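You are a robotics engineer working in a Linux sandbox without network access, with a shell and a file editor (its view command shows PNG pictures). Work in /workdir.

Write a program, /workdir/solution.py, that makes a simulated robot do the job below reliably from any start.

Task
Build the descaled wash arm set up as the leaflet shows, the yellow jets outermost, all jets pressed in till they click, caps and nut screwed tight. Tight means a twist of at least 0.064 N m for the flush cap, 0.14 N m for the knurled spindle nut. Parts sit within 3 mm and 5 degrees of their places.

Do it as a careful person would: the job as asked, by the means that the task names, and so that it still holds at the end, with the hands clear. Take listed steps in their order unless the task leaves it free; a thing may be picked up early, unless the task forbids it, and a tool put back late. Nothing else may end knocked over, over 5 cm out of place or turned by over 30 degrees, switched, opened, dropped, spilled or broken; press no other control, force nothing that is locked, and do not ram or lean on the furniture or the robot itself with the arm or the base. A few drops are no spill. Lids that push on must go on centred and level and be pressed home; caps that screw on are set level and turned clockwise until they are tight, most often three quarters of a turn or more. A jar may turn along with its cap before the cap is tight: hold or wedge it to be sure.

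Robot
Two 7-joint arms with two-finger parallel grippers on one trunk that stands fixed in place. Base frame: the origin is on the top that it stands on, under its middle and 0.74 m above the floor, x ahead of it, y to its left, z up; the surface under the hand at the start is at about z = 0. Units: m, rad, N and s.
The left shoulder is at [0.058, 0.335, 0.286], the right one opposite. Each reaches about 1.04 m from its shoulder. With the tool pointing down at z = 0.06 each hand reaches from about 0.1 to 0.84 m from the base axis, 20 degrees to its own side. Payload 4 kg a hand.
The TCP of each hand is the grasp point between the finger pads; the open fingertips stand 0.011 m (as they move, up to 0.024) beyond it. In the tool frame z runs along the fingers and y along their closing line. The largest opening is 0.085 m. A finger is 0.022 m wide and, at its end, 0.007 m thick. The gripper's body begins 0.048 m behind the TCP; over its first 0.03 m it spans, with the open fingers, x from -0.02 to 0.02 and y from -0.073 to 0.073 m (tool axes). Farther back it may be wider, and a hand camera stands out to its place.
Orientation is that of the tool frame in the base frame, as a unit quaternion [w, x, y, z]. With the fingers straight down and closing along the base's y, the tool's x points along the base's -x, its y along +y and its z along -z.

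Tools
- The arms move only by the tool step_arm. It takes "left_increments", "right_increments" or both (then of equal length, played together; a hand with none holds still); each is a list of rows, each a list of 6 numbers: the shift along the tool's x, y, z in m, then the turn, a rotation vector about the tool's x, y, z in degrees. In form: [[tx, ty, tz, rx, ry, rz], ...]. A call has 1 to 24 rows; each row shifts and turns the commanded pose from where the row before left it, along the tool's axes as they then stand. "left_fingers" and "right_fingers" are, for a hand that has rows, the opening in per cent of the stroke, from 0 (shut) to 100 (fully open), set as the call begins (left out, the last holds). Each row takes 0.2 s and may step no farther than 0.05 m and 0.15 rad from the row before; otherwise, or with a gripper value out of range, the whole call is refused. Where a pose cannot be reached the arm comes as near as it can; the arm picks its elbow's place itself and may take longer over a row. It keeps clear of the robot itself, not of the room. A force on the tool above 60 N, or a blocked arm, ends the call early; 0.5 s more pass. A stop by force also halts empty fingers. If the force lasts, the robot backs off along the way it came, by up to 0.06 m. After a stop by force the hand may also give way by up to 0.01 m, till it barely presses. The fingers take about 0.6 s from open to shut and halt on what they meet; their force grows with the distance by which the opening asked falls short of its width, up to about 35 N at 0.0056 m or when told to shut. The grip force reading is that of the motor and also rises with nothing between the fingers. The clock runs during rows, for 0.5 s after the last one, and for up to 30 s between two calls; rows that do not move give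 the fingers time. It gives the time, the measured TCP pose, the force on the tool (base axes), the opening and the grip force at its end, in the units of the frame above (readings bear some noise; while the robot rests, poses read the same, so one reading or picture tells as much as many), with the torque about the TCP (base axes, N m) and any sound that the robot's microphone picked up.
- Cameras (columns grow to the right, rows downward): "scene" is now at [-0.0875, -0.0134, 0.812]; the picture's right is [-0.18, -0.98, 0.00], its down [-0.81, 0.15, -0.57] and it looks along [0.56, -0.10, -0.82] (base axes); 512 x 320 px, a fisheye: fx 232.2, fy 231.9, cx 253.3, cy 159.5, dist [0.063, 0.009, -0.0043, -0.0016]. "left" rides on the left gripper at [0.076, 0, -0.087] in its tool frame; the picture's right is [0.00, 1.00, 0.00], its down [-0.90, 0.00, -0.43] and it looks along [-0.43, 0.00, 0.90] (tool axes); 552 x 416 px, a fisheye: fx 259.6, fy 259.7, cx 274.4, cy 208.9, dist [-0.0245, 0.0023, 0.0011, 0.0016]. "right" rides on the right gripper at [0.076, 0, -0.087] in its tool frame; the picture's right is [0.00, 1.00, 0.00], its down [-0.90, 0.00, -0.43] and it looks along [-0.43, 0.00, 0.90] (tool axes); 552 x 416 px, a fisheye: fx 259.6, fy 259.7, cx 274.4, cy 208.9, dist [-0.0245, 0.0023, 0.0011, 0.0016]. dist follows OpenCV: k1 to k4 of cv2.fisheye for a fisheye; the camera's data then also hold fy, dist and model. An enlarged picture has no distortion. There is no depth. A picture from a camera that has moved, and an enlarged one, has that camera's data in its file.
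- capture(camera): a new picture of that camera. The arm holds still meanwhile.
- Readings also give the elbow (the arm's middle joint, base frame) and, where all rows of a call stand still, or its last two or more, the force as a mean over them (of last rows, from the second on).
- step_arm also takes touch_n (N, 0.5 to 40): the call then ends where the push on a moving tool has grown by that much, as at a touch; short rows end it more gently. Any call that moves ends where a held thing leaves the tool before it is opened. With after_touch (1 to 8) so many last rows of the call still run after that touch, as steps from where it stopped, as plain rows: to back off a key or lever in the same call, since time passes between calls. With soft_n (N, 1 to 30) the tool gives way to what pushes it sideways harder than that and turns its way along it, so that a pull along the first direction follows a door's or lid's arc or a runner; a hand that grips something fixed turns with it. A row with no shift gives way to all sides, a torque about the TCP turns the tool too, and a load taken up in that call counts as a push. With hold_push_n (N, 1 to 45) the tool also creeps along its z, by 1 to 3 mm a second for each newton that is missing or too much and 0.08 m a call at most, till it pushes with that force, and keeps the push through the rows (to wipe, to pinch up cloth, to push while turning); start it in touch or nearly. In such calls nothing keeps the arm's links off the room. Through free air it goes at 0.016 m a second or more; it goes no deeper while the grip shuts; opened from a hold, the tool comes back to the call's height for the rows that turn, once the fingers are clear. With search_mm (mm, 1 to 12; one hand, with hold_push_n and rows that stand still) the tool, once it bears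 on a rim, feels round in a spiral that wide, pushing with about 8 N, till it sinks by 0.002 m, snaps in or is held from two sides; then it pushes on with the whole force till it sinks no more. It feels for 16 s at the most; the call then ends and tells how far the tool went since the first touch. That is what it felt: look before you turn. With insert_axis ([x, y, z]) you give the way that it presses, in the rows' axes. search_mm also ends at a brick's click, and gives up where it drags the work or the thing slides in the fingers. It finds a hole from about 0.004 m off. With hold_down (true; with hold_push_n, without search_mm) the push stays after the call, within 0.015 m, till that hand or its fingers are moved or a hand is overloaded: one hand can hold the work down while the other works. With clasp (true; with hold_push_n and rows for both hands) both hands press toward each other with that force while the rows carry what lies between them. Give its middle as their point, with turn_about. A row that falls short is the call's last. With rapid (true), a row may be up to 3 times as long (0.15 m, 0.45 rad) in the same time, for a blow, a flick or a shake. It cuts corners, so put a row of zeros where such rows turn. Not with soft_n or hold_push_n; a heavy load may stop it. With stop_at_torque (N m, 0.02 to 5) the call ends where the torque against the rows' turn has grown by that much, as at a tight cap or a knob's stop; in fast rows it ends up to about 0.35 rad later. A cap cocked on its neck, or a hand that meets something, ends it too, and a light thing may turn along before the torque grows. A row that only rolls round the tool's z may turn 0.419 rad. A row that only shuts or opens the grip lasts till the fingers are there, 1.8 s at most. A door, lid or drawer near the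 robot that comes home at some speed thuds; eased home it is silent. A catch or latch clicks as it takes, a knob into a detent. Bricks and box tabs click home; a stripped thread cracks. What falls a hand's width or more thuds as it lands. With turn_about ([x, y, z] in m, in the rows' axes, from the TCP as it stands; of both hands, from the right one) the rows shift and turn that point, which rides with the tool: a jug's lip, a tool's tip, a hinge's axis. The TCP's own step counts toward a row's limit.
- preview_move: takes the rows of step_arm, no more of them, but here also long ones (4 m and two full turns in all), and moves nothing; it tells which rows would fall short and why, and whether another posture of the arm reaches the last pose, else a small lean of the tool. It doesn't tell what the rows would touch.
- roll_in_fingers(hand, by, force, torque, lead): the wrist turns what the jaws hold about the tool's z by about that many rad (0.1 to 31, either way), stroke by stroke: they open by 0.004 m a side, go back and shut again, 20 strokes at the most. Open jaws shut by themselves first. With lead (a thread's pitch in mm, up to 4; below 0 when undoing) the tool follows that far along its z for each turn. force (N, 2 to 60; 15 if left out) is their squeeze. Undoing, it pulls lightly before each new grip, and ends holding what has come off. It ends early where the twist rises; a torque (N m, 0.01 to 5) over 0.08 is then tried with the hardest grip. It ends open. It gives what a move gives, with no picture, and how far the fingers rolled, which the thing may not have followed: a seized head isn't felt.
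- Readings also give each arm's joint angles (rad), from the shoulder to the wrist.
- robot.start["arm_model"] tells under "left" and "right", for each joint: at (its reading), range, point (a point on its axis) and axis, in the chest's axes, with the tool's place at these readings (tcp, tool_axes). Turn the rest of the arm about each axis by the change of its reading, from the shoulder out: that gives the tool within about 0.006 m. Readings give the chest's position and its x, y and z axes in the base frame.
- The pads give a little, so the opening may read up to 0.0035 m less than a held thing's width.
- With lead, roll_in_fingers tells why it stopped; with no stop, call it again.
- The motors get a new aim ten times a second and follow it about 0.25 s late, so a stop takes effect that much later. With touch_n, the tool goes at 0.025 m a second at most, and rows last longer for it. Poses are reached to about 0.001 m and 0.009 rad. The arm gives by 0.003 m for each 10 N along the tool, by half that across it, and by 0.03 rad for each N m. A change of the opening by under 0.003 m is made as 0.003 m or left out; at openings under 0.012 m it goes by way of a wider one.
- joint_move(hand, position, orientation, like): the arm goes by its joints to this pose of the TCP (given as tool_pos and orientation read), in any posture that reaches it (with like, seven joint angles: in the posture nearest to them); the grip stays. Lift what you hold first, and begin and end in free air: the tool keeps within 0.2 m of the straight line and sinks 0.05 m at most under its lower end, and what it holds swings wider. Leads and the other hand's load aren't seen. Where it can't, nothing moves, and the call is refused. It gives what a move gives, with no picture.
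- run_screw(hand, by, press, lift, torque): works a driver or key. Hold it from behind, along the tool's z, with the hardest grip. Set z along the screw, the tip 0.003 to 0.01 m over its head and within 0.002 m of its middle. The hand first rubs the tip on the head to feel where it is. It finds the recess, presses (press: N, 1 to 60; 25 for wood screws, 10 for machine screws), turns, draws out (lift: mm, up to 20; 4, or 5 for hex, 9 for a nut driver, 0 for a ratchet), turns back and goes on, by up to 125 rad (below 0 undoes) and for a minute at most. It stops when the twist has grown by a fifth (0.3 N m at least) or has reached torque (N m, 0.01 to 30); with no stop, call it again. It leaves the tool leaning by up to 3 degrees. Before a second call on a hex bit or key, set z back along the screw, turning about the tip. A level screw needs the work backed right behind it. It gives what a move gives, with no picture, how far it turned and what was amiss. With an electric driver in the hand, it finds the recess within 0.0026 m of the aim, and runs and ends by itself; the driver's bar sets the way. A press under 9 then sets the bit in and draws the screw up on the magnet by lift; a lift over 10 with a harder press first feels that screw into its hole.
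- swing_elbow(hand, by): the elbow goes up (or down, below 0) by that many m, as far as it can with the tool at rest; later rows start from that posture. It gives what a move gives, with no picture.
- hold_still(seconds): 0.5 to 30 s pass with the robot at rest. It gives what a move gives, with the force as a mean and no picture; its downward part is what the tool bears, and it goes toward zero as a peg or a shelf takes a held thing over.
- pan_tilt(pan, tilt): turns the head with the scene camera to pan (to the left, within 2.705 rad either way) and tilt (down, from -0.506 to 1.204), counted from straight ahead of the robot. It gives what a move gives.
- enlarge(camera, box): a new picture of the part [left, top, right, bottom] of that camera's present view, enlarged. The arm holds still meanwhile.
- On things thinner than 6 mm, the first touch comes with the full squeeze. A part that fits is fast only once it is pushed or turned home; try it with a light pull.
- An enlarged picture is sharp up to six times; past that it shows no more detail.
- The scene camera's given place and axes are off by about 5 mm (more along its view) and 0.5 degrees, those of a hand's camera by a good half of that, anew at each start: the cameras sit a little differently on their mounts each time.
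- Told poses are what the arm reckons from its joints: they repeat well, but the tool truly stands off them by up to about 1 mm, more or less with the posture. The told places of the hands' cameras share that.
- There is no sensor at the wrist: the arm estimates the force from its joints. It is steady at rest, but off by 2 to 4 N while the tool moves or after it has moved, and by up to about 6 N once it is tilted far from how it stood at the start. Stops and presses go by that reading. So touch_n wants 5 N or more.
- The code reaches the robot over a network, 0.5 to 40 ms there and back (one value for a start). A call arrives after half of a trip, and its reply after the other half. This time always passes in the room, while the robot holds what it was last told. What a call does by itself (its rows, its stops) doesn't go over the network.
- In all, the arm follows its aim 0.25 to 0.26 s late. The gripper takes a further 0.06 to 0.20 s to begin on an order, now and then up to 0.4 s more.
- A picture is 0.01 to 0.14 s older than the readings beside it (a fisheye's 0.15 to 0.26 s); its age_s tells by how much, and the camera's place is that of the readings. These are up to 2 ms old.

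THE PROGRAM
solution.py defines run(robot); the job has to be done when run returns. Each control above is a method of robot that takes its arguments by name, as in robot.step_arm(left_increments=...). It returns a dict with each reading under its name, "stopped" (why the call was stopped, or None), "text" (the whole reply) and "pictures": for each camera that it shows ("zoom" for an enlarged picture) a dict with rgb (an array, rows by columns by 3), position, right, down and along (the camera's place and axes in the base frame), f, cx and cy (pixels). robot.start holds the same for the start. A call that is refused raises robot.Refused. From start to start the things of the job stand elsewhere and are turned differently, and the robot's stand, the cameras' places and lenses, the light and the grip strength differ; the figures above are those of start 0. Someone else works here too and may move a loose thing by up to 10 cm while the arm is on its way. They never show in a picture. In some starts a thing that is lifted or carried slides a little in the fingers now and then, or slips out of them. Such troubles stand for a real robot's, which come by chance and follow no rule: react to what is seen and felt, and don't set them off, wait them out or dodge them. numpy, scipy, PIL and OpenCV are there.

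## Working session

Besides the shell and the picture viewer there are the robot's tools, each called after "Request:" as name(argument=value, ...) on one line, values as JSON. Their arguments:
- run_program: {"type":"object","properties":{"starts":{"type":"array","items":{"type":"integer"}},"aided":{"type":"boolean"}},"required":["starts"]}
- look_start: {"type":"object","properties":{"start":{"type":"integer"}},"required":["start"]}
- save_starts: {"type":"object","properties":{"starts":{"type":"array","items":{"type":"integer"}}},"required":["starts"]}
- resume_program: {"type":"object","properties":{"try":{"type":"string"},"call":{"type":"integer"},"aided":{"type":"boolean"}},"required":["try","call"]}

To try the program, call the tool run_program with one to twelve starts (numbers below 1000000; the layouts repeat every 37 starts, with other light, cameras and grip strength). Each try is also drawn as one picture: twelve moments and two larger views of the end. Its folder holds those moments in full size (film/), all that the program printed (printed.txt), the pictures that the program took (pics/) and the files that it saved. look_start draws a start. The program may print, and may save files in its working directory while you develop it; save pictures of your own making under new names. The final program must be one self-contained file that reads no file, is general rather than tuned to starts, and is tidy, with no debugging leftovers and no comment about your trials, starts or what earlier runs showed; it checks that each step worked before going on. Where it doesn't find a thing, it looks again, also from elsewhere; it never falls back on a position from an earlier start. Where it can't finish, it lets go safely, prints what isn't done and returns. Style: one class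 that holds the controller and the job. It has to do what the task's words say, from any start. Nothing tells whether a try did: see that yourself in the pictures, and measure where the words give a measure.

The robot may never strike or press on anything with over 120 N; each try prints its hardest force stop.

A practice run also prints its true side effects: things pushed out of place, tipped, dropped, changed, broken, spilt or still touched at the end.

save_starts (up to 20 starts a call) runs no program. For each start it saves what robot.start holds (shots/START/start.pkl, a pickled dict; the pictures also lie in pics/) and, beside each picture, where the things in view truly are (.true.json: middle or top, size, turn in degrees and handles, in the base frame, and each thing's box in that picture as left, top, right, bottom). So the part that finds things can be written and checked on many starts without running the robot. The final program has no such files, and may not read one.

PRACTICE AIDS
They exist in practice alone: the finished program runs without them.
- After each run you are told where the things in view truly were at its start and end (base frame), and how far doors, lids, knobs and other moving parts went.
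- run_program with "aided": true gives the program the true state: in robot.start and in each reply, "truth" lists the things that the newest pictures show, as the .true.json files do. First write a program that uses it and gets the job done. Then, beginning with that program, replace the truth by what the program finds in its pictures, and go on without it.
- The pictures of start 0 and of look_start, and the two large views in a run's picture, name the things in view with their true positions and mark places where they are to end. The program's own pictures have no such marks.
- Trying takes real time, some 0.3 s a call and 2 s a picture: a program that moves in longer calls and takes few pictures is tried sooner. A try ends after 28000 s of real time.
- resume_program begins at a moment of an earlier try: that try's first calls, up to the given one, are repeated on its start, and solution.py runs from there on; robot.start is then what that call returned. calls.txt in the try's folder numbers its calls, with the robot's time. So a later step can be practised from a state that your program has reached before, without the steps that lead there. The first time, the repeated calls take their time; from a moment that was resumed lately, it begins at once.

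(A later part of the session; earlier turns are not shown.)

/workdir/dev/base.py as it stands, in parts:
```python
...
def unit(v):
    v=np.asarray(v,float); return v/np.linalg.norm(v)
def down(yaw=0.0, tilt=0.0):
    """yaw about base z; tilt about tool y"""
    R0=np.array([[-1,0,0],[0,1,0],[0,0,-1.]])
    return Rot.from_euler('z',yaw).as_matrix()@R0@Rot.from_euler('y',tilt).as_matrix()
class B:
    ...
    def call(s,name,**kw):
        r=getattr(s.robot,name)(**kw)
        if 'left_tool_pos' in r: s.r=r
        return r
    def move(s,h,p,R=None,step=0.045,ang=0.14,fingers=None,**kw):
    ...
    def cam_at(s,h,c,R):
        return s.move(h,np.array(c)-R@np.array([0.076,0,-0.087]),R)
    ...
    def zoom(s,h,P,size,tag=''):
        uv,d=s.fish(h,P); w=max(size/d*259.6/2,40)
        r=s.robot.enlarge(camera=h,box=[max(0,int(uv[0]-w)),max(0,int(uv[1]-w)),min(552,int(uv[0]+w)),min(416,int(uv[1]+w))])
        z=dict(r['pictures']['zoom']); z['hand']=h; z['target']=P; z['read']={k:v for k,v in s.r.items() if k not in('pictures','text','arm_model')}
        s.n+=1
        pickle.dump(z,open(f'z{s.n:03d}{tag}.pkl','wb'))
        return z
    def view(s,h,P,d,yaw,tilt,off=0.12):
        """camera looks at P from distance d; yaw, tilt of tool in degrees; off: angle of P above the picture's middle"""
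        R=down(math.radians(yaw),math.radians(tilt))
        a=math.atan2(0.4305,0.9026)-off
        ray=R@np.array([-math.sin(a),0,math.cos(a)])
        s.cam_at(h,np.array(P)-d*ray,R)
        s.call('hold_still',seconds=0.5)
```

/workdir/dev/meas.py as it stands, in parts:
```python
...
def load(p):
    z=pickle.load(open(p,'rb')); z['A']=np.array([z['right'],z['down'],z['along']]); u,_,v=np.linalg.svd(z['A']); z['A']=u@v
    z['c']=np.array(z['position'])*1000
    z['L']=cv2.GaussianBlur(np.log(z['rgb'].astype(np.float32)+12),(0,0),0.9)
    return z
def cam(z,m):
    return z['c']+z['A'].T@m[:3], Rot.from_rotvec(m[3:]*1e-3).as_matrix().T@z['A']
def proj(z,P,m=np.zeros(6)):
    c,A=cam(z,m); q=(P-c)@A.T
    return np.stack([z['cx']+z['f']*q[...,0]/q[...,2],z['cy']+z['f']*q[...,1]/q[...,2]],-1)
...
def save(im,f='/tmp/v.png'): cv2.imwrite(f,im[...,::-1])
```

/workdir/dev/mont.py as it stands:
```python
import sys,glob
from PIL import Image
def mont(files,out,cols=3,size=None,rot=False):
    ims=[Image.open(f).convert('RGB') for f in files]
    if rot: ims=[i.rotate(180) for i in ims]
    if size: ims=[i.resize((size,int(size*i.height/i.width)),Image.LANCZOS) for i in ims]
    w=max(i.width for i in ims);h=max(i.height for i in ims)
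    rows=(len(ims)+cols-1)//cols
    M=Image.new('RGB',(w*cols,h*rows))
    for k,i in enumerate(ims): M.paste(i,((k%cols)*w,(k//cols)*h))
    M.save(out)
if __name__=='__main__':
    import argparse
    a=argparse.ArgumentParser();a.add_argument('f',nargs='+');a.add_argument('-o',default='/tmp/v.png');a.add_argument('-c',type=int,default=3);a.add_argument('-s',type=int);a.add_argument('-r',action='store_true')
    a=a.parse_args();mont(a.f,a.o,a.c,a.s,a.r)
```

View /tmp/v.png

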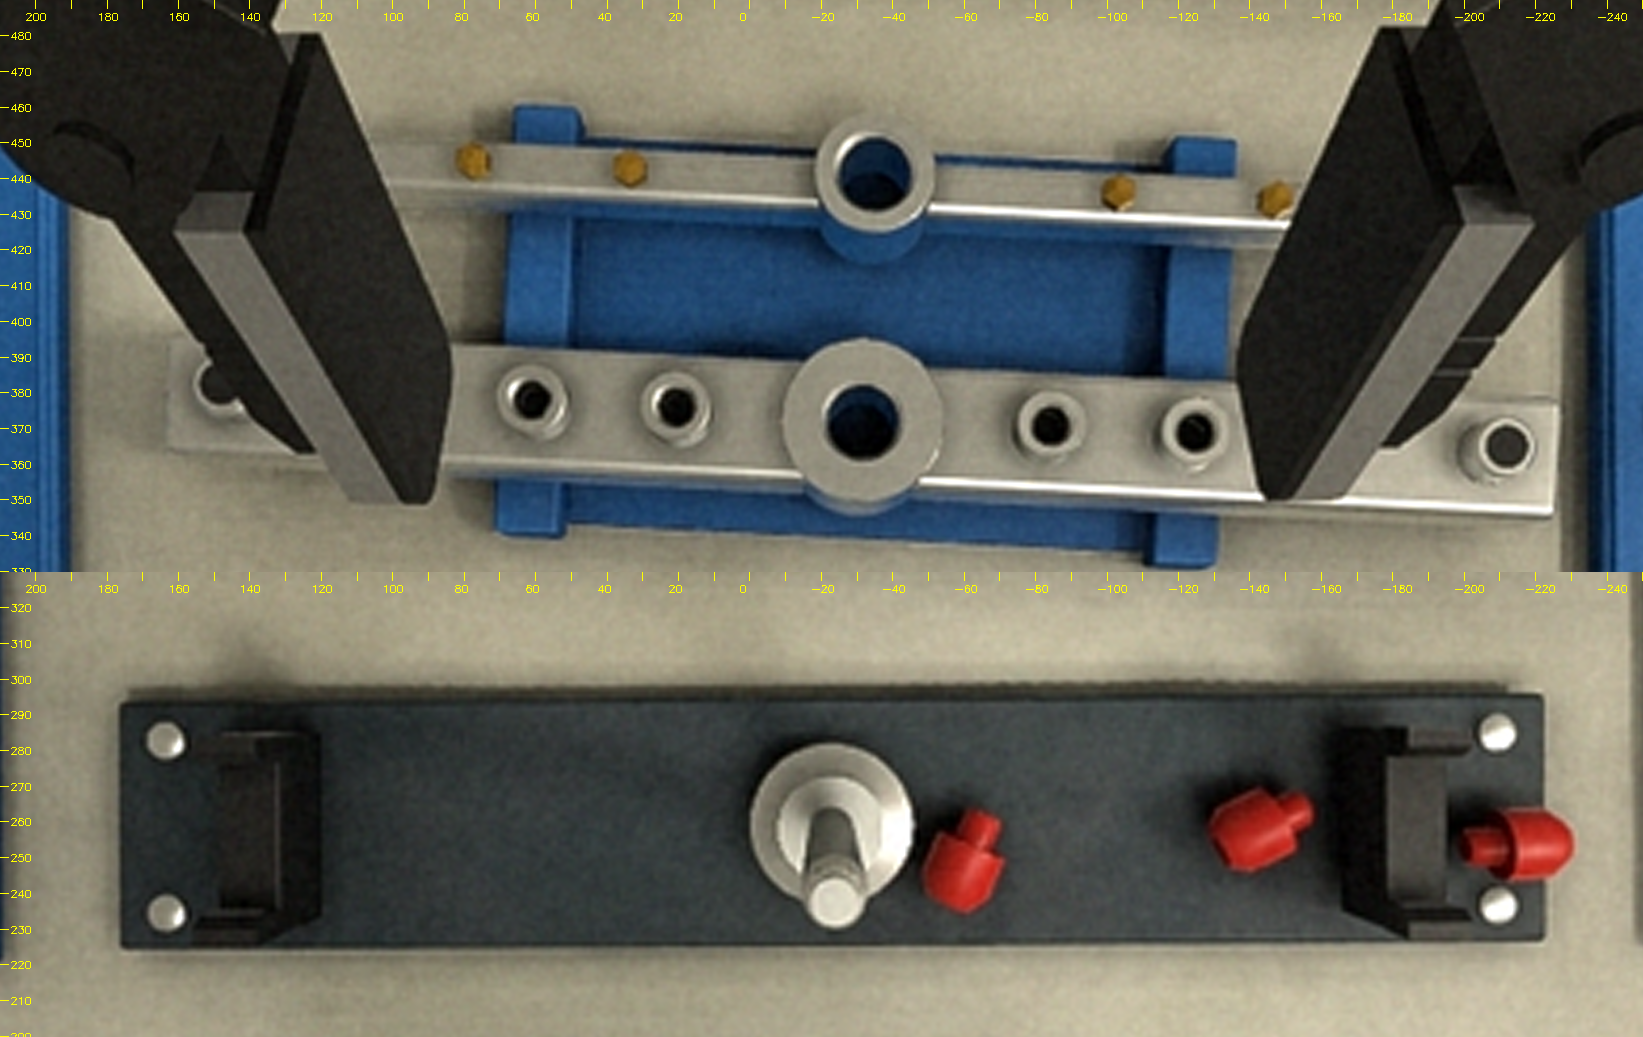

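```bash
cd /workdir; cat >> dev/meas.py <<'EOF'
def circ(c,r,h,n=48,a0=0,a1=2*np.pi,ax=np.eye(3)):
    t=np.linspace(a0,a1,n,endpoint=False)
    P=np.stack([r*np.cos(t),r*np.sin(t),0*t+h],1); T=np.stack([-np.sin(t),np.cos(t),0*t],1)
    return P@ax.T+c,T@ax.T
def line(a,b,n=20):
    a=np.array(a,float);b=np.array(b,float); t=(np.arange(n)+.5)[:,None]/n
    return a+(b-a)*t,np.tile((b-a)/np.linalg.norm(b-a),(n,1))
def limbs(z,c,r,h0,h1,n=12,m=np.zeros(6),ax=np.array([0,0,1.])):
    v=cam(z,m)[0]-c; v=v-ax*(v@ax); d=np.linalg.norm(v); v/=d; w=np.cross(ax,v); out=[]
    for s in(1,-1):
        o=c+r*(v*r/d+s*w*np.sqrt(1-(r/d)**2)); out.append(line(o+ax*h0,o+ax*h1,n))
    return cat(out)
def arc(z,c,r,h,far,half=80,n=24):
    v=z['c']-c; a=np.arctan2(v[1],v[0])+(np.pi if far else 0)
    return circ(c,r,h,n,a-np.radians(half),a+np.radians(half))
def cat(l): return np.vstack([a for a,b in l]),np.vstack([b for a,b in l])
def search(z,uv,nr,w):
    s=np.arange(-w-1,w+1.01,0.5); S=uv[:,None]+s[None,:,None]*nr[:,None]
    I=cv2.remap(z['L'],S[...,0].astype(np.float32),S[...,1].astype(np.float32),cv2.INTER_LINEAR,borderMode=cv2.BORDER_REPLICATE)
    I=np.exp(I/2)
    g=np.linalg.norm(I[:,2:]-I[:,:-2],axis=2); s=s[1:-1]
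    k=np.clip((g*np.exp(-(s/w)**2*0.7)).argmax(1),1,len(s)-2); i=np.arange(len(uv))
    a,b,c=g[i,k-1],g[i,k],g[i,k+1]; d=np.clip(0.5*(a-c)/np.minimum(a-2*b+c,-1e-6),-1,1)
    ok=(b>0.15)&(uv>3).all(1)&(uv<548).all(1)&(b>=a)&(b>=c)
    return s[k]+0.5*d,ok
def fit(Z,model,par,free,ws=(8,5,3,2,2),prior={}):
    for w in ws:
        obs=[]
        for z in Z:
            P,T,m=model(z,par); uv=proj(z,P,m); t=proj(z,P+0.1*T,m)-uv; nr=t[:,::-1]*[1,-1]; nr/=np.linalg.norm(nr,axis=1)[:,None]
            d,ok=search(z,uv,nr,w); obs.append((uv+d[:,None]*nr,nr,ok))
        def res(x,split=False):
            p=dict(par); p.update(zip(free,x)); out=[]
            for z,(u,nr,ok) in zip(Z,obs):
                P,T,m=model(z,p); out.append((((proj(z,P,m)-u)*nr).sum(1))[ok])
            if split: return out
            return np.concatenate(out+[[p[k]/s for k,s in prior.items()]])
        r=least_squares(res,[par[k] for k in free],loss='cauchy',f_scale=max(w/4,0.5),max_nfev=12,diff_step=None,x_scale=1.0)
        par.update(zip(free,r.x))
    print('med res',np.array([np.median(np.abs(x)) for x in res(r.x,True)]))
    print({k:round(float(par[k]),2) for k in free})
def draw(z,model,par,sc=2):
    P,T,m=model(z,par); uv=proj(z,P,m); im=cv2.resize(z['rgb'],None,fx=sc,fy=sc,interpolation=cv2.INTER_CUBIC)
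    im=np.clip(im*(150/np.percentile(im,70)),0,255).astype(np.uint8)
    for u in uv:
        if np.abs(u).max()<2000: cv2.circle(im,(int((u[0]+.5)*sc*16-8),int((u[1]+.5)*sc*16-8)),14,(255,0,255),-1,cv2.LINE_AA,4)
    return im
def M(p): return np.array([p.get('m%d'%i,0) for i in range(6)])
EOF
cat > /tmp/m1.py <<'EOF'
import sys; sys.path.insert(0,'/workdir/dev')
from meas import *
Z=[load(p) for p in sorted(glob.glob('/workdir/runs/007_start0/z0*.pkl'))[:20]]
for i,z in enumerate(Z): z['i']=i
par=dict(x=260,y=-22,yaw=0,z0=0,rc=22.5,hc=11,r2=14,h2=24,rs=6,ht=135,rt=4,bl=186,bw=24,br=5,bh=10.5,W=35,hs=120,rth=5,**{'m%d'%i:0 for i in range(6)})
def model(z,p):
    m=M(p); k=z['i']//2
    c=np.array([p['x']+p.get('dx%d'%k,0),p['y']+p.get('dy%d'%k,0),p['z0']+p.get('dz%d'%k,0)]); R=Rot.from_euler('z',p['yaw']*1e-3).as_matrix()
    E=[circ(c,p['rc'],p['hc'])]
    if z['i']%2==0:
        E+=[circ(c,p['rt'],p['ht'],24),arc(z,c,p['r2'],p['h2'],False)]
        if z['along'][2]>-0.95: E+=[limbs(z,c,p['rs'],60,115,m=m)]
    else:
        for a in(1,-1):
            for b in(1,-1): E.append(circ(c+R@[a*p['bw'],b*p['bl'],0],p['br'],p['bh'],16))
    return (*cat(E),m)
fit(Z,model,par,['x','y','yaw','m0','m1'],(20,14,10))
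fit(Z,model,par,['x','y','yaw','ht','h2','hc']+['m%d'%i for i in range(6)],(20,14,8,5))
fit(Z,model,par,['x','y','yaw','ht','h2','hc','rc','r2','rs','rt','bl','bw','br','bh']+['m%d'%i for i in range(6)],(4,3,2,2))
save(np.vstack([np.hstack([draw(Z[i],model,par,1.5) for i in r]) for r in((0,4),(10,1))]))
pr={'d%s%d'%(a,k):0.3 for a in 'xyz' for k in range(10)}
par.update({k:0 for k in pr})
fit(Z,model,par,['x','y','yaw','ht','h2','hc','rc','r2','rs','rt','bl','bw','br','bh']+['m%d'%i for i in range(6)]+list(pr),(3,2),pr)
EOF
python3 /tmp/m1.py
```

```text
med res [1.53 0.58 3.16 1.01 2.79 1.16 2.46 0.97 1.19 0.61 5.01 1.04 0.97 0.7  0.97 0.62 2.39 0.95 2.9  0.87]
{'x': 259.52, 'y': -19.94, 'yaw': 5.49, 'm0': 2.59, 'm1': -1.84}
med res [0.73 0.42 0.95 0.4  0.54 0.5  0.64 0.5  0.68 0.41 1.01 0.51 0.72 0.42 0.66 0.42 0.79 0.37 0.53 0.36]
{'x': 259.59, 'y': -19.75, 'yaw': -1.5, 'ht': 137.95, 'h2': 30.59, 'hc': 18.47, 'm0': 2.04, 'm1': 2.51, 'm2': -0.75, 'm3': 9.1, 'm4': 0.68, 'm5': 8.7}
med res [0.41 0.14 0.27 0.08 0.38 0.13 0.38 0.27 0.33 0.19 0.66 0.19 0.13 0.21 0.2  0.17 0.43 0.09 0.2  0.15]
{'x': 259.52, 'y': -19.78, 'yaw': -1.11, 'ht': 138.76, 'h2': 30.18, 'hc': 17.48, 'rc': 22.51, 'r2': 14.4, 'rs': 6.14, 'rt': 4.14, 'bl': 189.48, 'bw': 24.57, 'br': 4.9, 'bh': 11.03, 'm0': 1.95, 'm1': 0.69, 'm2': -6.8, 'm3': 1.32, 'm4': 1.17, 'm5': 7.73}
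med res [0.09 0.11 0.11 0.1  0.1  0.13 0.1  0.11 0.11 0.15 0.07 0.19 0.09 0.18 0.13 0.14 0.11 0.17 0.1  0.16]
{'x': 259.82, 'y': -19.84, 'yaw': 2.06, 'ht': 129.07, 'h2': 33.76, 'hc': 23.04, 'rc': 19.7, 'r2': 12.48, 'rs': 5.38, 'rt': 3.73, 'bl': 165.88, 'bw': 21.52, 'br': 4.3, 'bh': 17.27, 'm0': 1.36, 'm1': -4.1, 'm2': 31.07, 'm3': 0.16, 'm4': 2.76, 'm5': 5.27, 'dx0': -0.07, 'dx1': 0.04, 'dx2': 0.21, 'dx3': -0.13, 'dx4': -0.1, 'dx5': 0.38, 'dx6': 0.03, 'dx7': 0.06, 'dx8': -0.26, 'dx9': 0.02, 'dy0': 0.1, 'dy1': 0.03, 'dy2': 0.39, 'dy3': -0.23, 'dy4': -0.16, 'dy5': 0.01, 'dy6': 0.02, 'dy7': 0.14, 'dy8': -0.35, 'dy9': -0.06, 'dz0': -0.0, 'dz1': 0.04, 'dz2': -0.11, 'dz3': 0.0, 'dz4': 0.01, 'dz5': 0.11, 'dz6': 0.03, 'dz7': -0.04, 'dz8': -0.03, 'dz9': -0.0}
```

View /tmp/v.png

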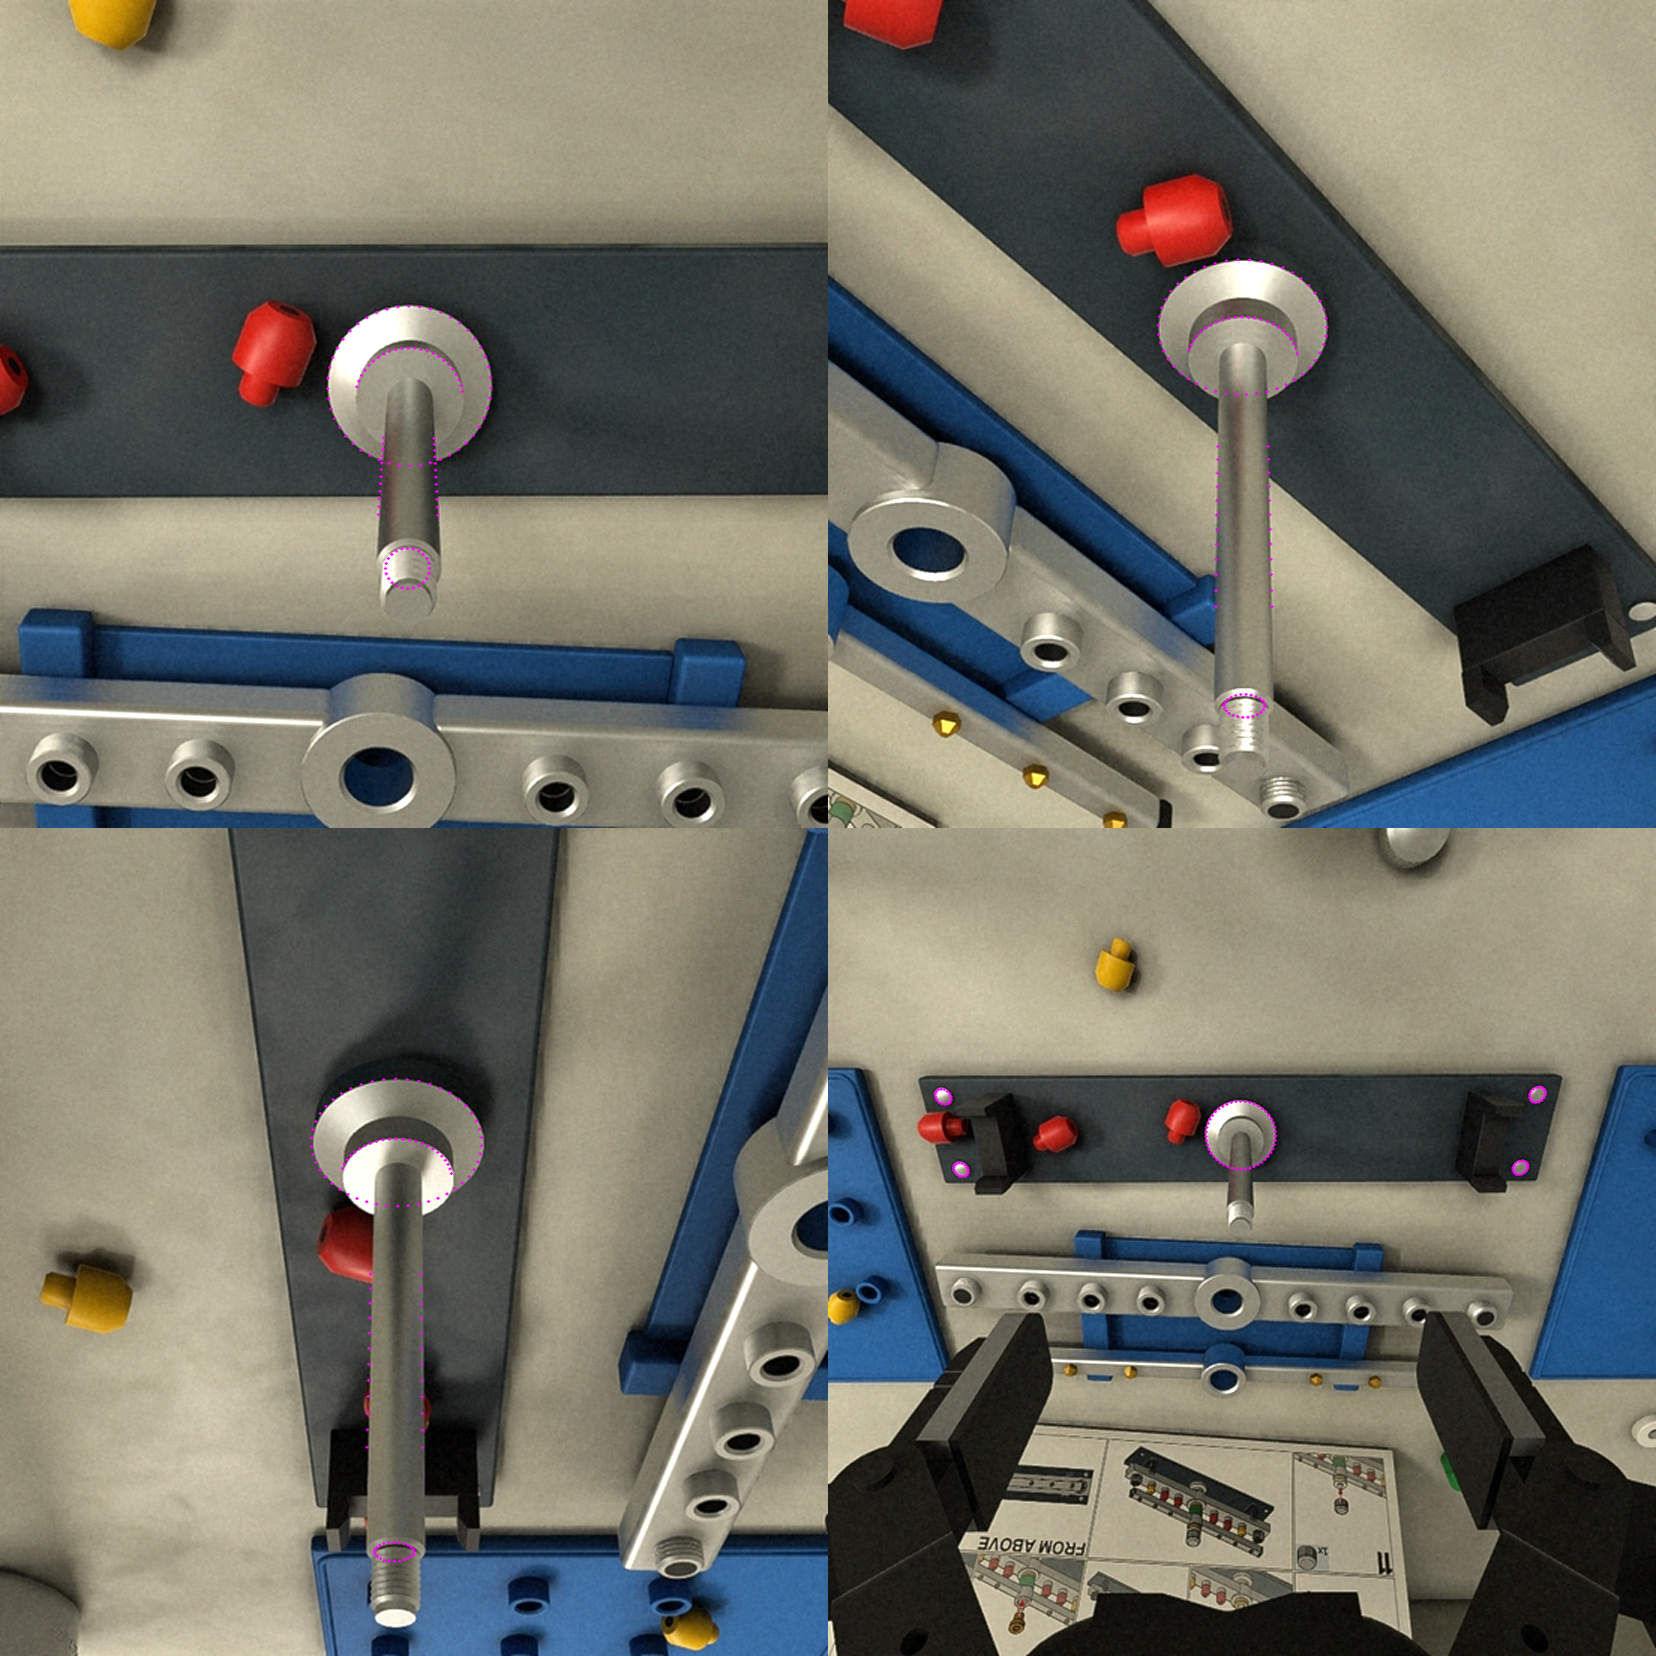

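```bash
cd /workdir; cat > /tmp/m2.py <<'EOF'
import sys; sys.path.insert(0,'/workdir/dev')
from meas import *
Z=[load(p) for p in sorted(glob.glob('/workdir/runs/007_start0/z0*.pkl'))[:32]]
for i,z in enumerate(Z): z['i']=i
Z=Z[:20]+Z[26:32]
par=dict(x=259.5,y=-19.8,yaw=0,z0=0,rc=22.1,hc=18,r2=14,h2=30.5,rs=6,ht=152,rt=4,bl=186,bw=24,br=5,bh=11,W=35,hs=138,rth=5,
  ax=373,ay=-30,aw=-52,hr=23,hh=44,hi=10.5,p1=52,p2=92,p3=132,p4=179,pr=4.7,ph=43,er=5.5,eh=45,po=9,poh=44,m0=2,m1=0.7,m2=-2,m3=1.3,m4=1.1,m5=7.7)
def model(z,p):
    m=M(p); k=z['i']//2
    c=np.array([p['x'],p['y'],p['z0']]); R=Rot.from_euler('z',p['yaw']*1e-3).as_matrix()
    E=[circ(c,p['rc'],p['hc'])]
    if z['i']%2==0 and z['i']<20:
        E+=[circ(c,p['rt'],p['ht'],24),arc(z,c,p['r2'],p['h2'],False),arc(z,c,p['rs'],p['hs'],False,60,10)]
        if z['along'][2]>-0.95: E+=[limbs(z,c,p['rs'],60,115,m=m)]
    else:
        for a in(1,-1):
            for b in(1,-1): E.append(circ(c+R@[a*p['bw'],b*p['bl'],0],p['br'],p['bh'],16))
    a=np.array([p['ax'],p['ay'],0]); u=np.array([-np.sin(p['aw']*1e-3),np.cos(p['aw']*1e-3),0])
    E+=[circ(a,p['hr'],p['hh']),arc(z,a,p['hi'],p['hh'],False)]
    for s in(1,-1):
        for k in '123': E+=[arc(z,a+s*u*p['p'+k],p['pr'],p['ph'],True,80,10),arc(z,a+s*u*p['p'+k],p['po'],p['poh'],False,80,10)]
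        E.append(circ(a+s*u*p['p4'],p['er'],p['eh'],16))
    return (*cat(E),m)
mm=['m%d'%i for i in range(6)]
fit(Z,model,par,['x','y','yaw','ht','ax','ay','aw','p1','p2','p3','p4','eh'],(10,8,5))
fit(Z,model,par,['x','y','yaw','ht','hs','h2','hc','rc','r2','rs','rt','bl','bw','br','bh','ax','ay','aw','p1','p2','p3','p4','eh','hr','hh','hi','pr','ph','er','po','poh']+mm,(4,3,2,2))
save(np.vstack([np.hstack([draw(Z[i],model,par,1.5) for i in r]) for r in((4,10),(23,24))]))
EOF
python3 /tmp/m2.py
```

```text
med res [1.   0.53 1.15 0.64 1.06 0.92 0.72 0.6  1.04 0.6  1.13 0.8  1.21 0.46 0.8  0.51 1.86 0.65 0.71 0.79 1.33 2.87 2.33 1.56 2.27 1.55]
{'x': 259.7, 'y': -19.85, 'yaw': 1.18, 'ht': 153.28, 'ax': 373.21, 'ay': -29.72, 'aw': -57.3, 'p1': 52.88, 'p2': 92.94, 'p3': 133.29, 'p4': 178.93, 'eh': 44.14}
med res [0.41 0.21 0.21 0.14 0.35 0.19 0.26 0.36 0.4  0.22 0.49 0.17 0.2  0.16 0.23 0.26 0.48 0.13 0.14 0.29 0.46 0.34 0.21 0.45 0.31 0.24]
{'x': 259.59, 'y': -19.77, 'yaw': 0.71, 'ht': 151.83, 'hs': 136.79, 'h2': 30.77, 'hc': 18.46, 'rc': 22.02, 'r2': 14.06, 'rs': 6.05, 'rt': 4.06, 'bl': 185.33, 'bw': 24.05, 'br': 4.93, 'bh': 12.23, 'ax': 372.38, 'ay': -29.57, 'aw': -55.03, 'p1': 52.21, 'p2': 92.24, 'p3': 132.29, 'p4': 178.32, 'eh': 43.48, 'hr': 22.73, 'hh': 37.73, 'hi': 10.88, 'pr': 5.07, 'ph': 43.04, 'er': 5.89, 'po': 9.39, 'poh': 44.84, 'm0': 1.8, 'm1': -0.61, 'm2': -0.28, 'm3': -0.21, 'm4': 1.71, 'm5': 6.21}
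```

View /tmp/v.png

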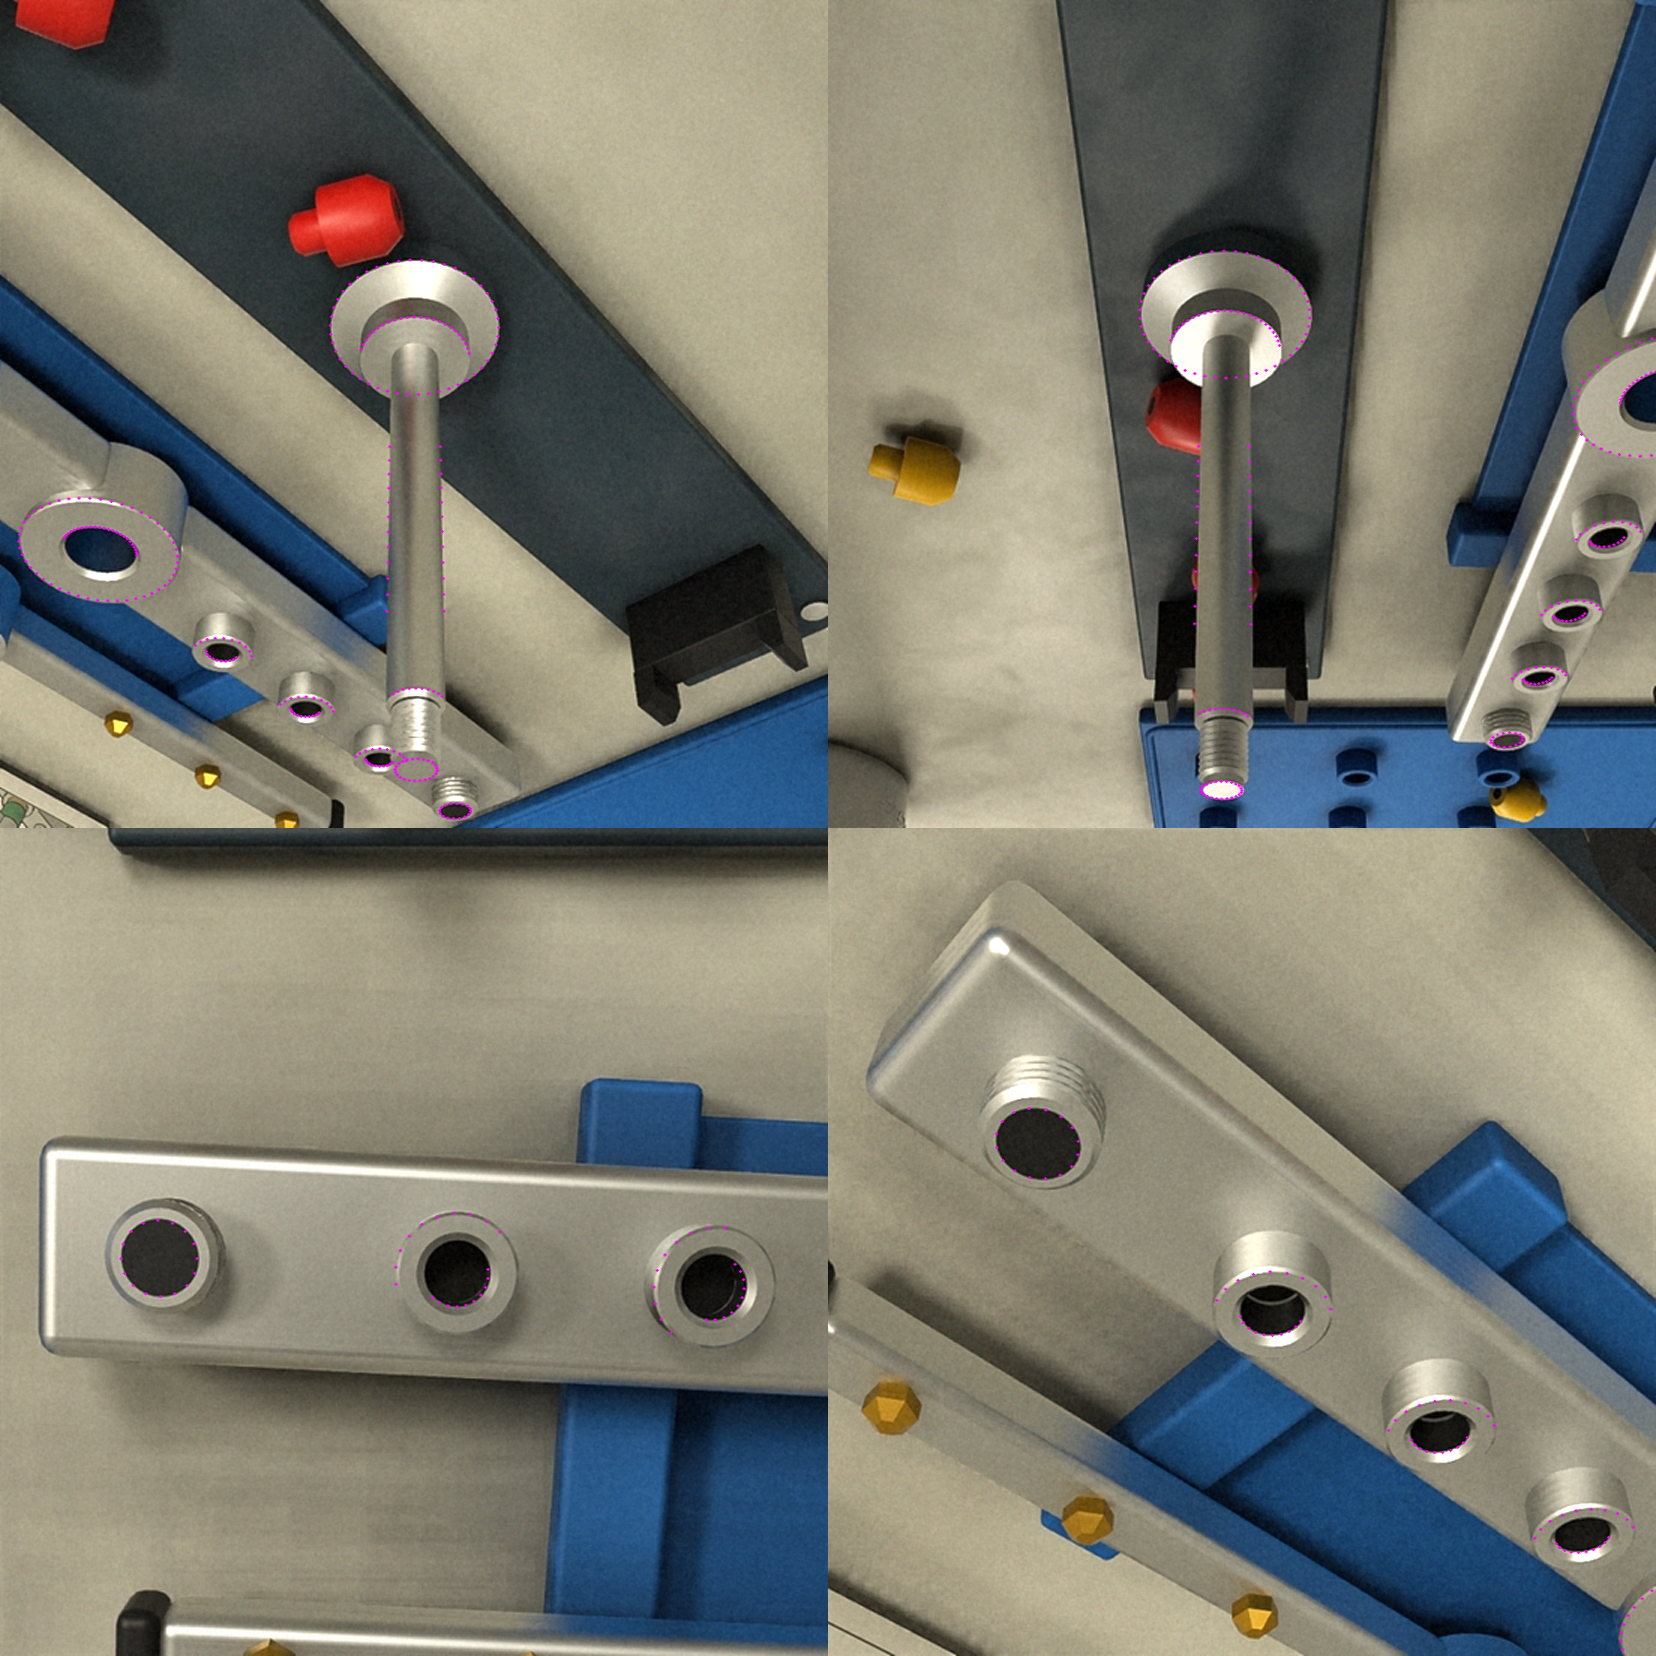

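```bash
cd /workdir; cat > dev/e1.py <<'EOF'
def run(robot):
    b=B(robot); h='right'
    b.move('left',[0.42,0.15,0.33],down(math.radians(90)))
    # look at the left gripper from the side (along its y), then along its x
    T=np.array([0.42,0.15,0.42])
    def lookat(c,T,size,tag):
        d=unit(T-c); y=unit(np.cross([0,0,1],d)); a=math.atan2(0.4305,0.9026)-0.15
        up=np.cross(d,y); z=d*math.cos(a)-up*math.sin(a); R=np.array([np.cross(y,z),y,z]).T
        b.cam_at(h,c,R); b.call('hold_still',seconds=0.5)
        print(b.r['right_joint angles'])
        b.zoom(h,T,size,tag)
    b.move(h,[0.42,-0.3,0.43],down(math.radians(30)))
    lookat(np.array([0.25,-0.25,0.45]),T,0.34,'_g')
    yaw=math.atan2(0.4,0.17)
    b.move('left',[0.42,0.15,0.33],down(yaw)); b.zoom(h,T,0.3,'_g100')
    for f in (40,22,0):
        b.call('step_arm',left_increments=[[0]*6]*6,left_fingers=f); print(f,b.r['left_finger_gap'],b.r['left_gripper_force']); b.zoom(h,T-[0,0,0.05],0.2,'_g%d'%f)
    b.move('left',[0.42,0.15,0.33],down(yaw+math.pi/2),fingers=40); b.zoom(h,T+[0,0,0.04],0.36,'_gside')
    b.move('left',[0.42,0.15,0.33],down(yaw+math.pi),fingers=40); b.zoom(h,T+[0,0,0.04],0.36,'_gback')
    b.move('left',[0.35,0.33,0.38],down(math.radians(60)))
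    b.move(h,[0.42,-0.3,0.43],down(0))
    for P,tag,size,vs in [([0.35,-0.32,0.008],'tray',0.3,[(0,15),(-60,-10)]),([0.44,-0.03,0.03],'thin',0.42,[(0,15),(-30,-20)]),([0.44,-0.15,0.03],'thinend',0.15,[(0,15),(0,-20)]),([0.44,-0.03,0.03],'thinhub',0.1,[(0,15),(0,-20)]),([0.65,-0.1,0.12],'leaf',0.6,[(0,-25),(30,-25)]),([0,0,0.1],'mast',0.4,[(-180,-25),(-220,-25)])]:
        for yaw,tilt in vs:
            b.view(h,P,0.38 if size>0.2 else 0.25,yaw,tilt,0.25)
            b.zoom(h,P,size,'_'+tag)
    b.move(h,[0.3,-0.3,0.35],down(-2))
    h='left'
    for P,tag,size,vs in [([0.35,0.29,0.008],'trayl',0.3,[(30,15),(100,0)]),([0.26,-0.02,0.06],'sp',0.2,[(30,15),(100,0),(180,0),(270,-15)])]:
        for yaw,tilt in vs:
            b.view(h,P,0.38,yaw,tilt,0.25)
            b.zoom(h,P,size,'_'+tag)
EOF
cat dev/base.py dev/e1.py > solution.py
```

```text
(no output)
```

Request:
run_program(starts=[0])

```text
start 0: the program crashed; ended at 68 s after 52 calls; force stops 0; side effects: none; picture: runs/010_start0/film.png
truly, at the start (base frame, m): wide wash arm middle [0.373, -0.03, 0.029], turned -93.0 degrees; thin rinse arm middle [0.443, -0.034, 0.026], turned -93.0 degrees; thrust washer middle [0.531, 0.34, 0.004], turned -180.0 degrees; thrust washer middle [0.171, 0.4, 0.004], turned 118.0 degrees; hub bush middle [0.406, 0.424, 0.014], turned 34.0 degrees; hub bush middle [0.238, 0.294, 0.022], turned 85.0 degrees; hub spacer middle [0.567, 0.177, 0.012], turned 72.0 degrees; drive jet middle [0.163, -0.09, 0.01], turned -24.0 degrees; wash jet middle [0.259, -0.137, 0.02], turned 116.0 degrees; wash jet middle [0.453, -0.434, 0.01], turned 115.0 degrees; wash jet middle [0.254, -0.205, 0.02], turned -86.0 degrees; wash jet middle [0.251, -0.057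, 0.02], turned 156.0 degrees; drive jet middle [0.39, -0.314, 0.018], turned -131.0 degrees; flush cap middle [0.403, -0.429, 0.009], turned 18.0 degrees; flush cap middle [0.315, -0.443, 0.009], turned 100.0 degrees; knurled spindle nut middle [0.1, 0.07, 0.011], turned 51.0 degrees
truly, at the end (base frame, m): wide wash arm middle [0.373, -0.03, 0.029], turned -93.0 degrees; thin rinse arm middle [0.443, -0.034, 0.026], turned -93.0 degrees; thrust washer middle [0.531, 0.34, 0.004], turned -180.0 degrees; thrust washer middle [0.171, 0.4, 0.004], turned 118.0 degrees; hub bush middle [0.406, 0.424, 0.014], turned 34.0 degrees; hub bush middle [0.238, 0.294, 0.022], turned 85.0 degrees; hub spacer middle [0.567, 0.177, 0.012], turned 72.0 degrees; drive jet middle [0.163, -0.09, 0.01], turned -24.0 degrees; wash jet middle [0.259, -0.137, 0.02], turned 116.0 degrees; wash jet middle [0.453, -0.434, 0.01], turned 115.0 degrees; wash jet middle [0.254, -0.205, 0.02], turned -86.0 degrees; wash jet middle [0.251, -0.057, 0.02], turned 156.0 degrees; drive jet middle [0.39, -0.314, 0.018], turned -131.0 degrees; flush cap middle [0.403, -0.429, 0.009], turned 18.0 degrees; flush cap middle [0.315, -0.443, 0.009], turned 100.0 degrees; knurled spindle nut middle [0.1, 0.07, 0.011], turned 51.0 degrees
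[-1.246, 1.147, -2.702, 2.187, 0.846, 0.876, 2.752]
40 0.0337 0.0
22 0.0188 0.2
0 0.0 28.4
Traceback (most recent call last):
  File "solution.py", line 88, in run
    b.zoom(h,P,size,'_'+tag)
    ~~~~~~^^^^^^^^^^^^^^^^^^
  File "solution.py", line 52, in zoom
    r=s.robot.enlarge(camera=h,box=[max(0,int(uv[0]-w)),max(0,int(uv[1]-w)),min(552,int(uv[0]+w)),min(416,int(uv[1]+w))])
Refused: -122 is not a number from 0 to 416
```

```bash
cd /workdir; d=$(ls -d runs/*|tail -1); ls $d; f=($(ls $d/pics/*zoom.png)); python3 dev/mont.py ${f[@]:1:6} -c 3 -o /tmp/v1.png
```

```text
calls.txt
film
film.png
pics
printed.txt
solution.py
z001_g.pkl
z002_g100.pkl
z003_g40.pkl
z004_g22.pkl
z005_g0.pkl
z006_gside.pkl
z007_gback.pkl
z008_tray.pkl
z009_tray.pkl
z010_thin.pkl
z011_thin.pkl
z012_thinend.pkl
z013_thinend.pkl
z014_thinhub.pkl
z015_thinhub.pkl
z016_leaf.pkl
z017_leaf.pkl
```

View /tmp/v1.png

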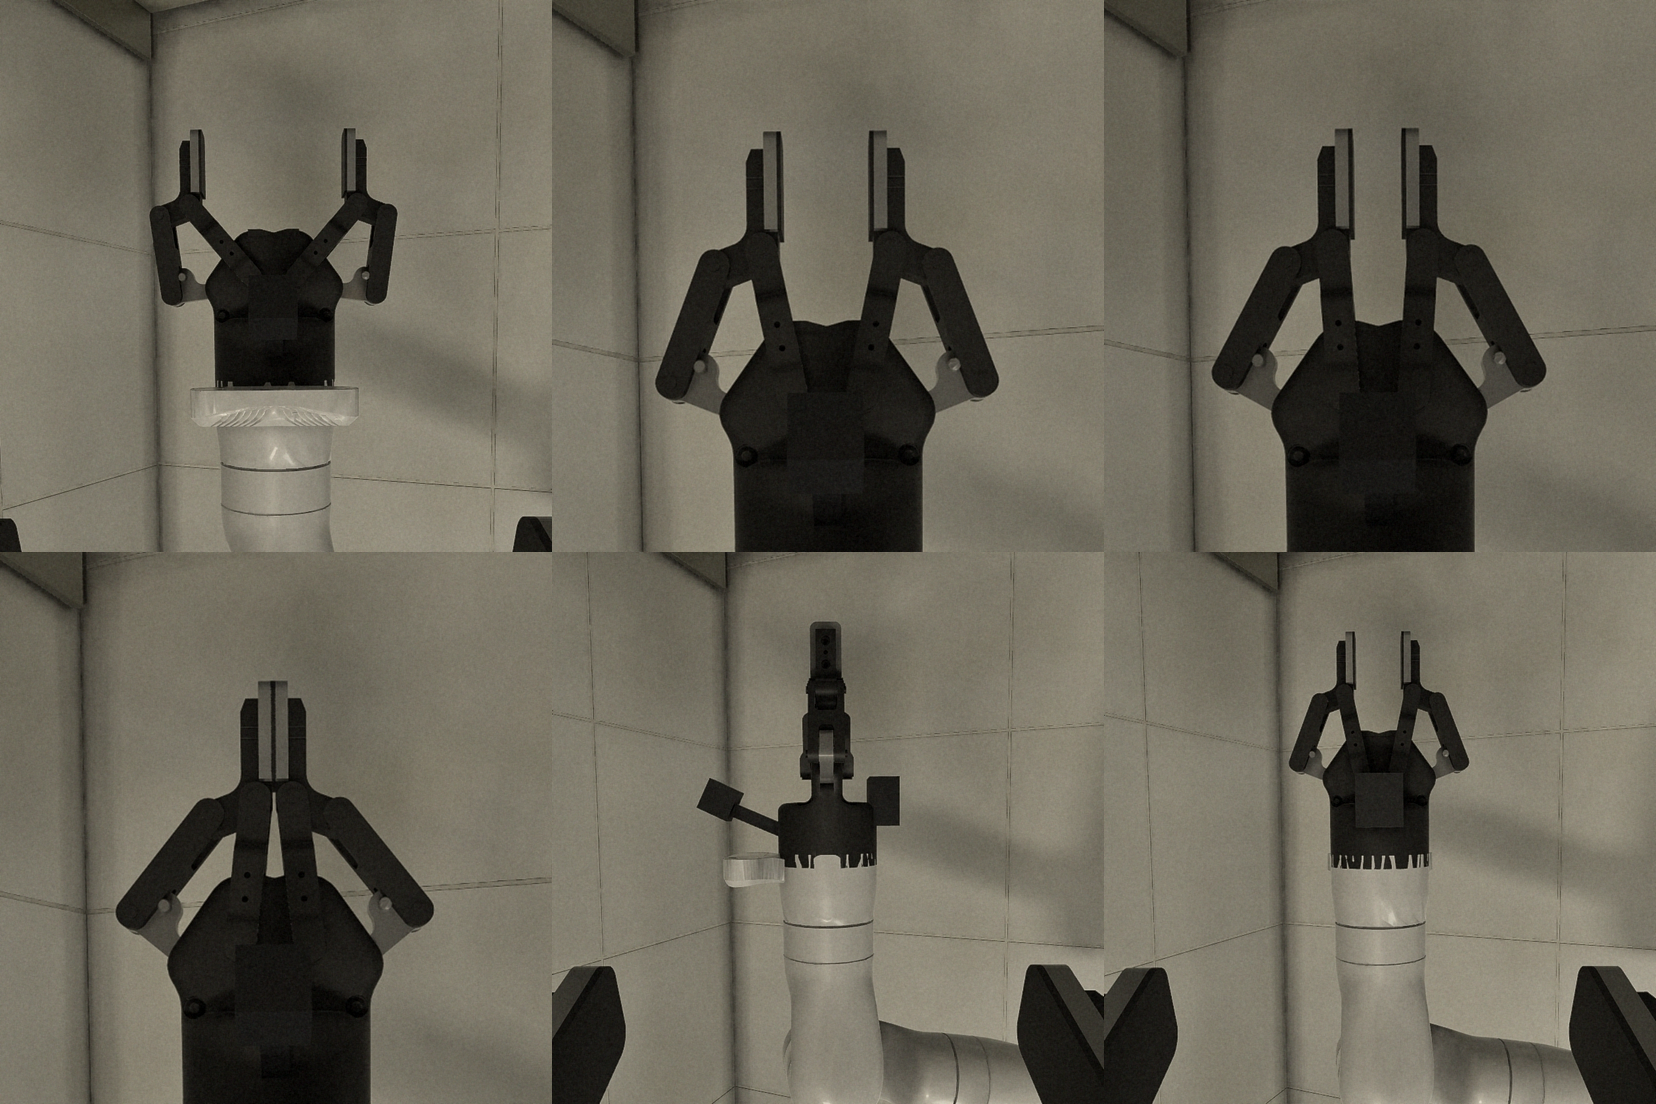

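```bash
cd /workdir; tail -5 runs/010_start0/calls.txt; cat > /tmp/m3.py <<'EOF'
import sys; sys.path.insert(0,'/workdir/dev')
from meas import *
m=np.array([1.8,-0.6,-0.3,-0.2,1.7,6.2])
def plane(z,o,u,v,ur,vr,res,grid=10):
    U,V=np.meshgrid(np.arange(*ur,res),np.arange(*vr,res))
    uv=proj(z,o+U[...,None]*u+V[...,None]*v,m).astype(np.float32)
    im=cv2.remap(z['rgb'],uv[...,0],uv[...,1],cv2.INTER_CUBIC); im=(255*(im/255.)**0.6).astype(np.uint8)
    ov=im.copy()
    for y in np.arange(np.ceil(ur[0]/grid)*grid,ur[1],grid):
        a=int((y-ur[0])/res); cv2.line(ov,(a,0),(a,5000),(255,255,0),1)
    for x in np.arange(np.ceil(vr[0]/grid)*grid,vr[1],grid):
        a=int((x-vr[0])/res); cv2.line(ov,(0,a),(5000,a),(255,255,0),1)
    im=cv2.addWeighted(im,0.85,ov,0.15,0)
    for y in np.arange(np.ceil(ur[0]/grid/2)*grid*2,ur[1],2*grid): cv2.putText(im,'%d'%y,(int((y-ur[0])/res)-10,12),0,0.35,(255,0,0),1)
    for x in np.arange(np.ceil(vr[0]/grid)*grid,vr[1],grid): cv2.putText(im,'%d'%x,(0,int((x-vr[0])/res)+4),0,0.35,(255,0,0),1)
    return im
if __name__=='__main__':
    out=[]
    for f,ax in (('z006_gside',0),('z002_g100',1),('z003_g40',1)):
        z=load(f'/workdir/runs/010_start0/{f}.pkl'); q=z['read']['left_orientation']; R=Rot.from_quat([*q[1:],q[0]]).as_matrix(); p=np.array(z['read']['left_tool_pos'])*1000
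        out.append(plane(z,p,R[:,ax],R[:,2],(-70,110) if ax==0 else (-80,80),(-230,35),0.28))
    save(np.hstack(out))
EOF
python3 /tmp/m3.py; d=runs/010_start0; f=($(ls $d/pics/*zoom.png)); python3 dev/mont.py ${f[@]:7:9} -r -c 3 -o /tmp/v1.png
```

```text
47 64.8 s step_arm
48 65.8 s hold_still
49 65.8 s enlarge
50 66.5 s step_arm
51 67.5 s hold_still
```

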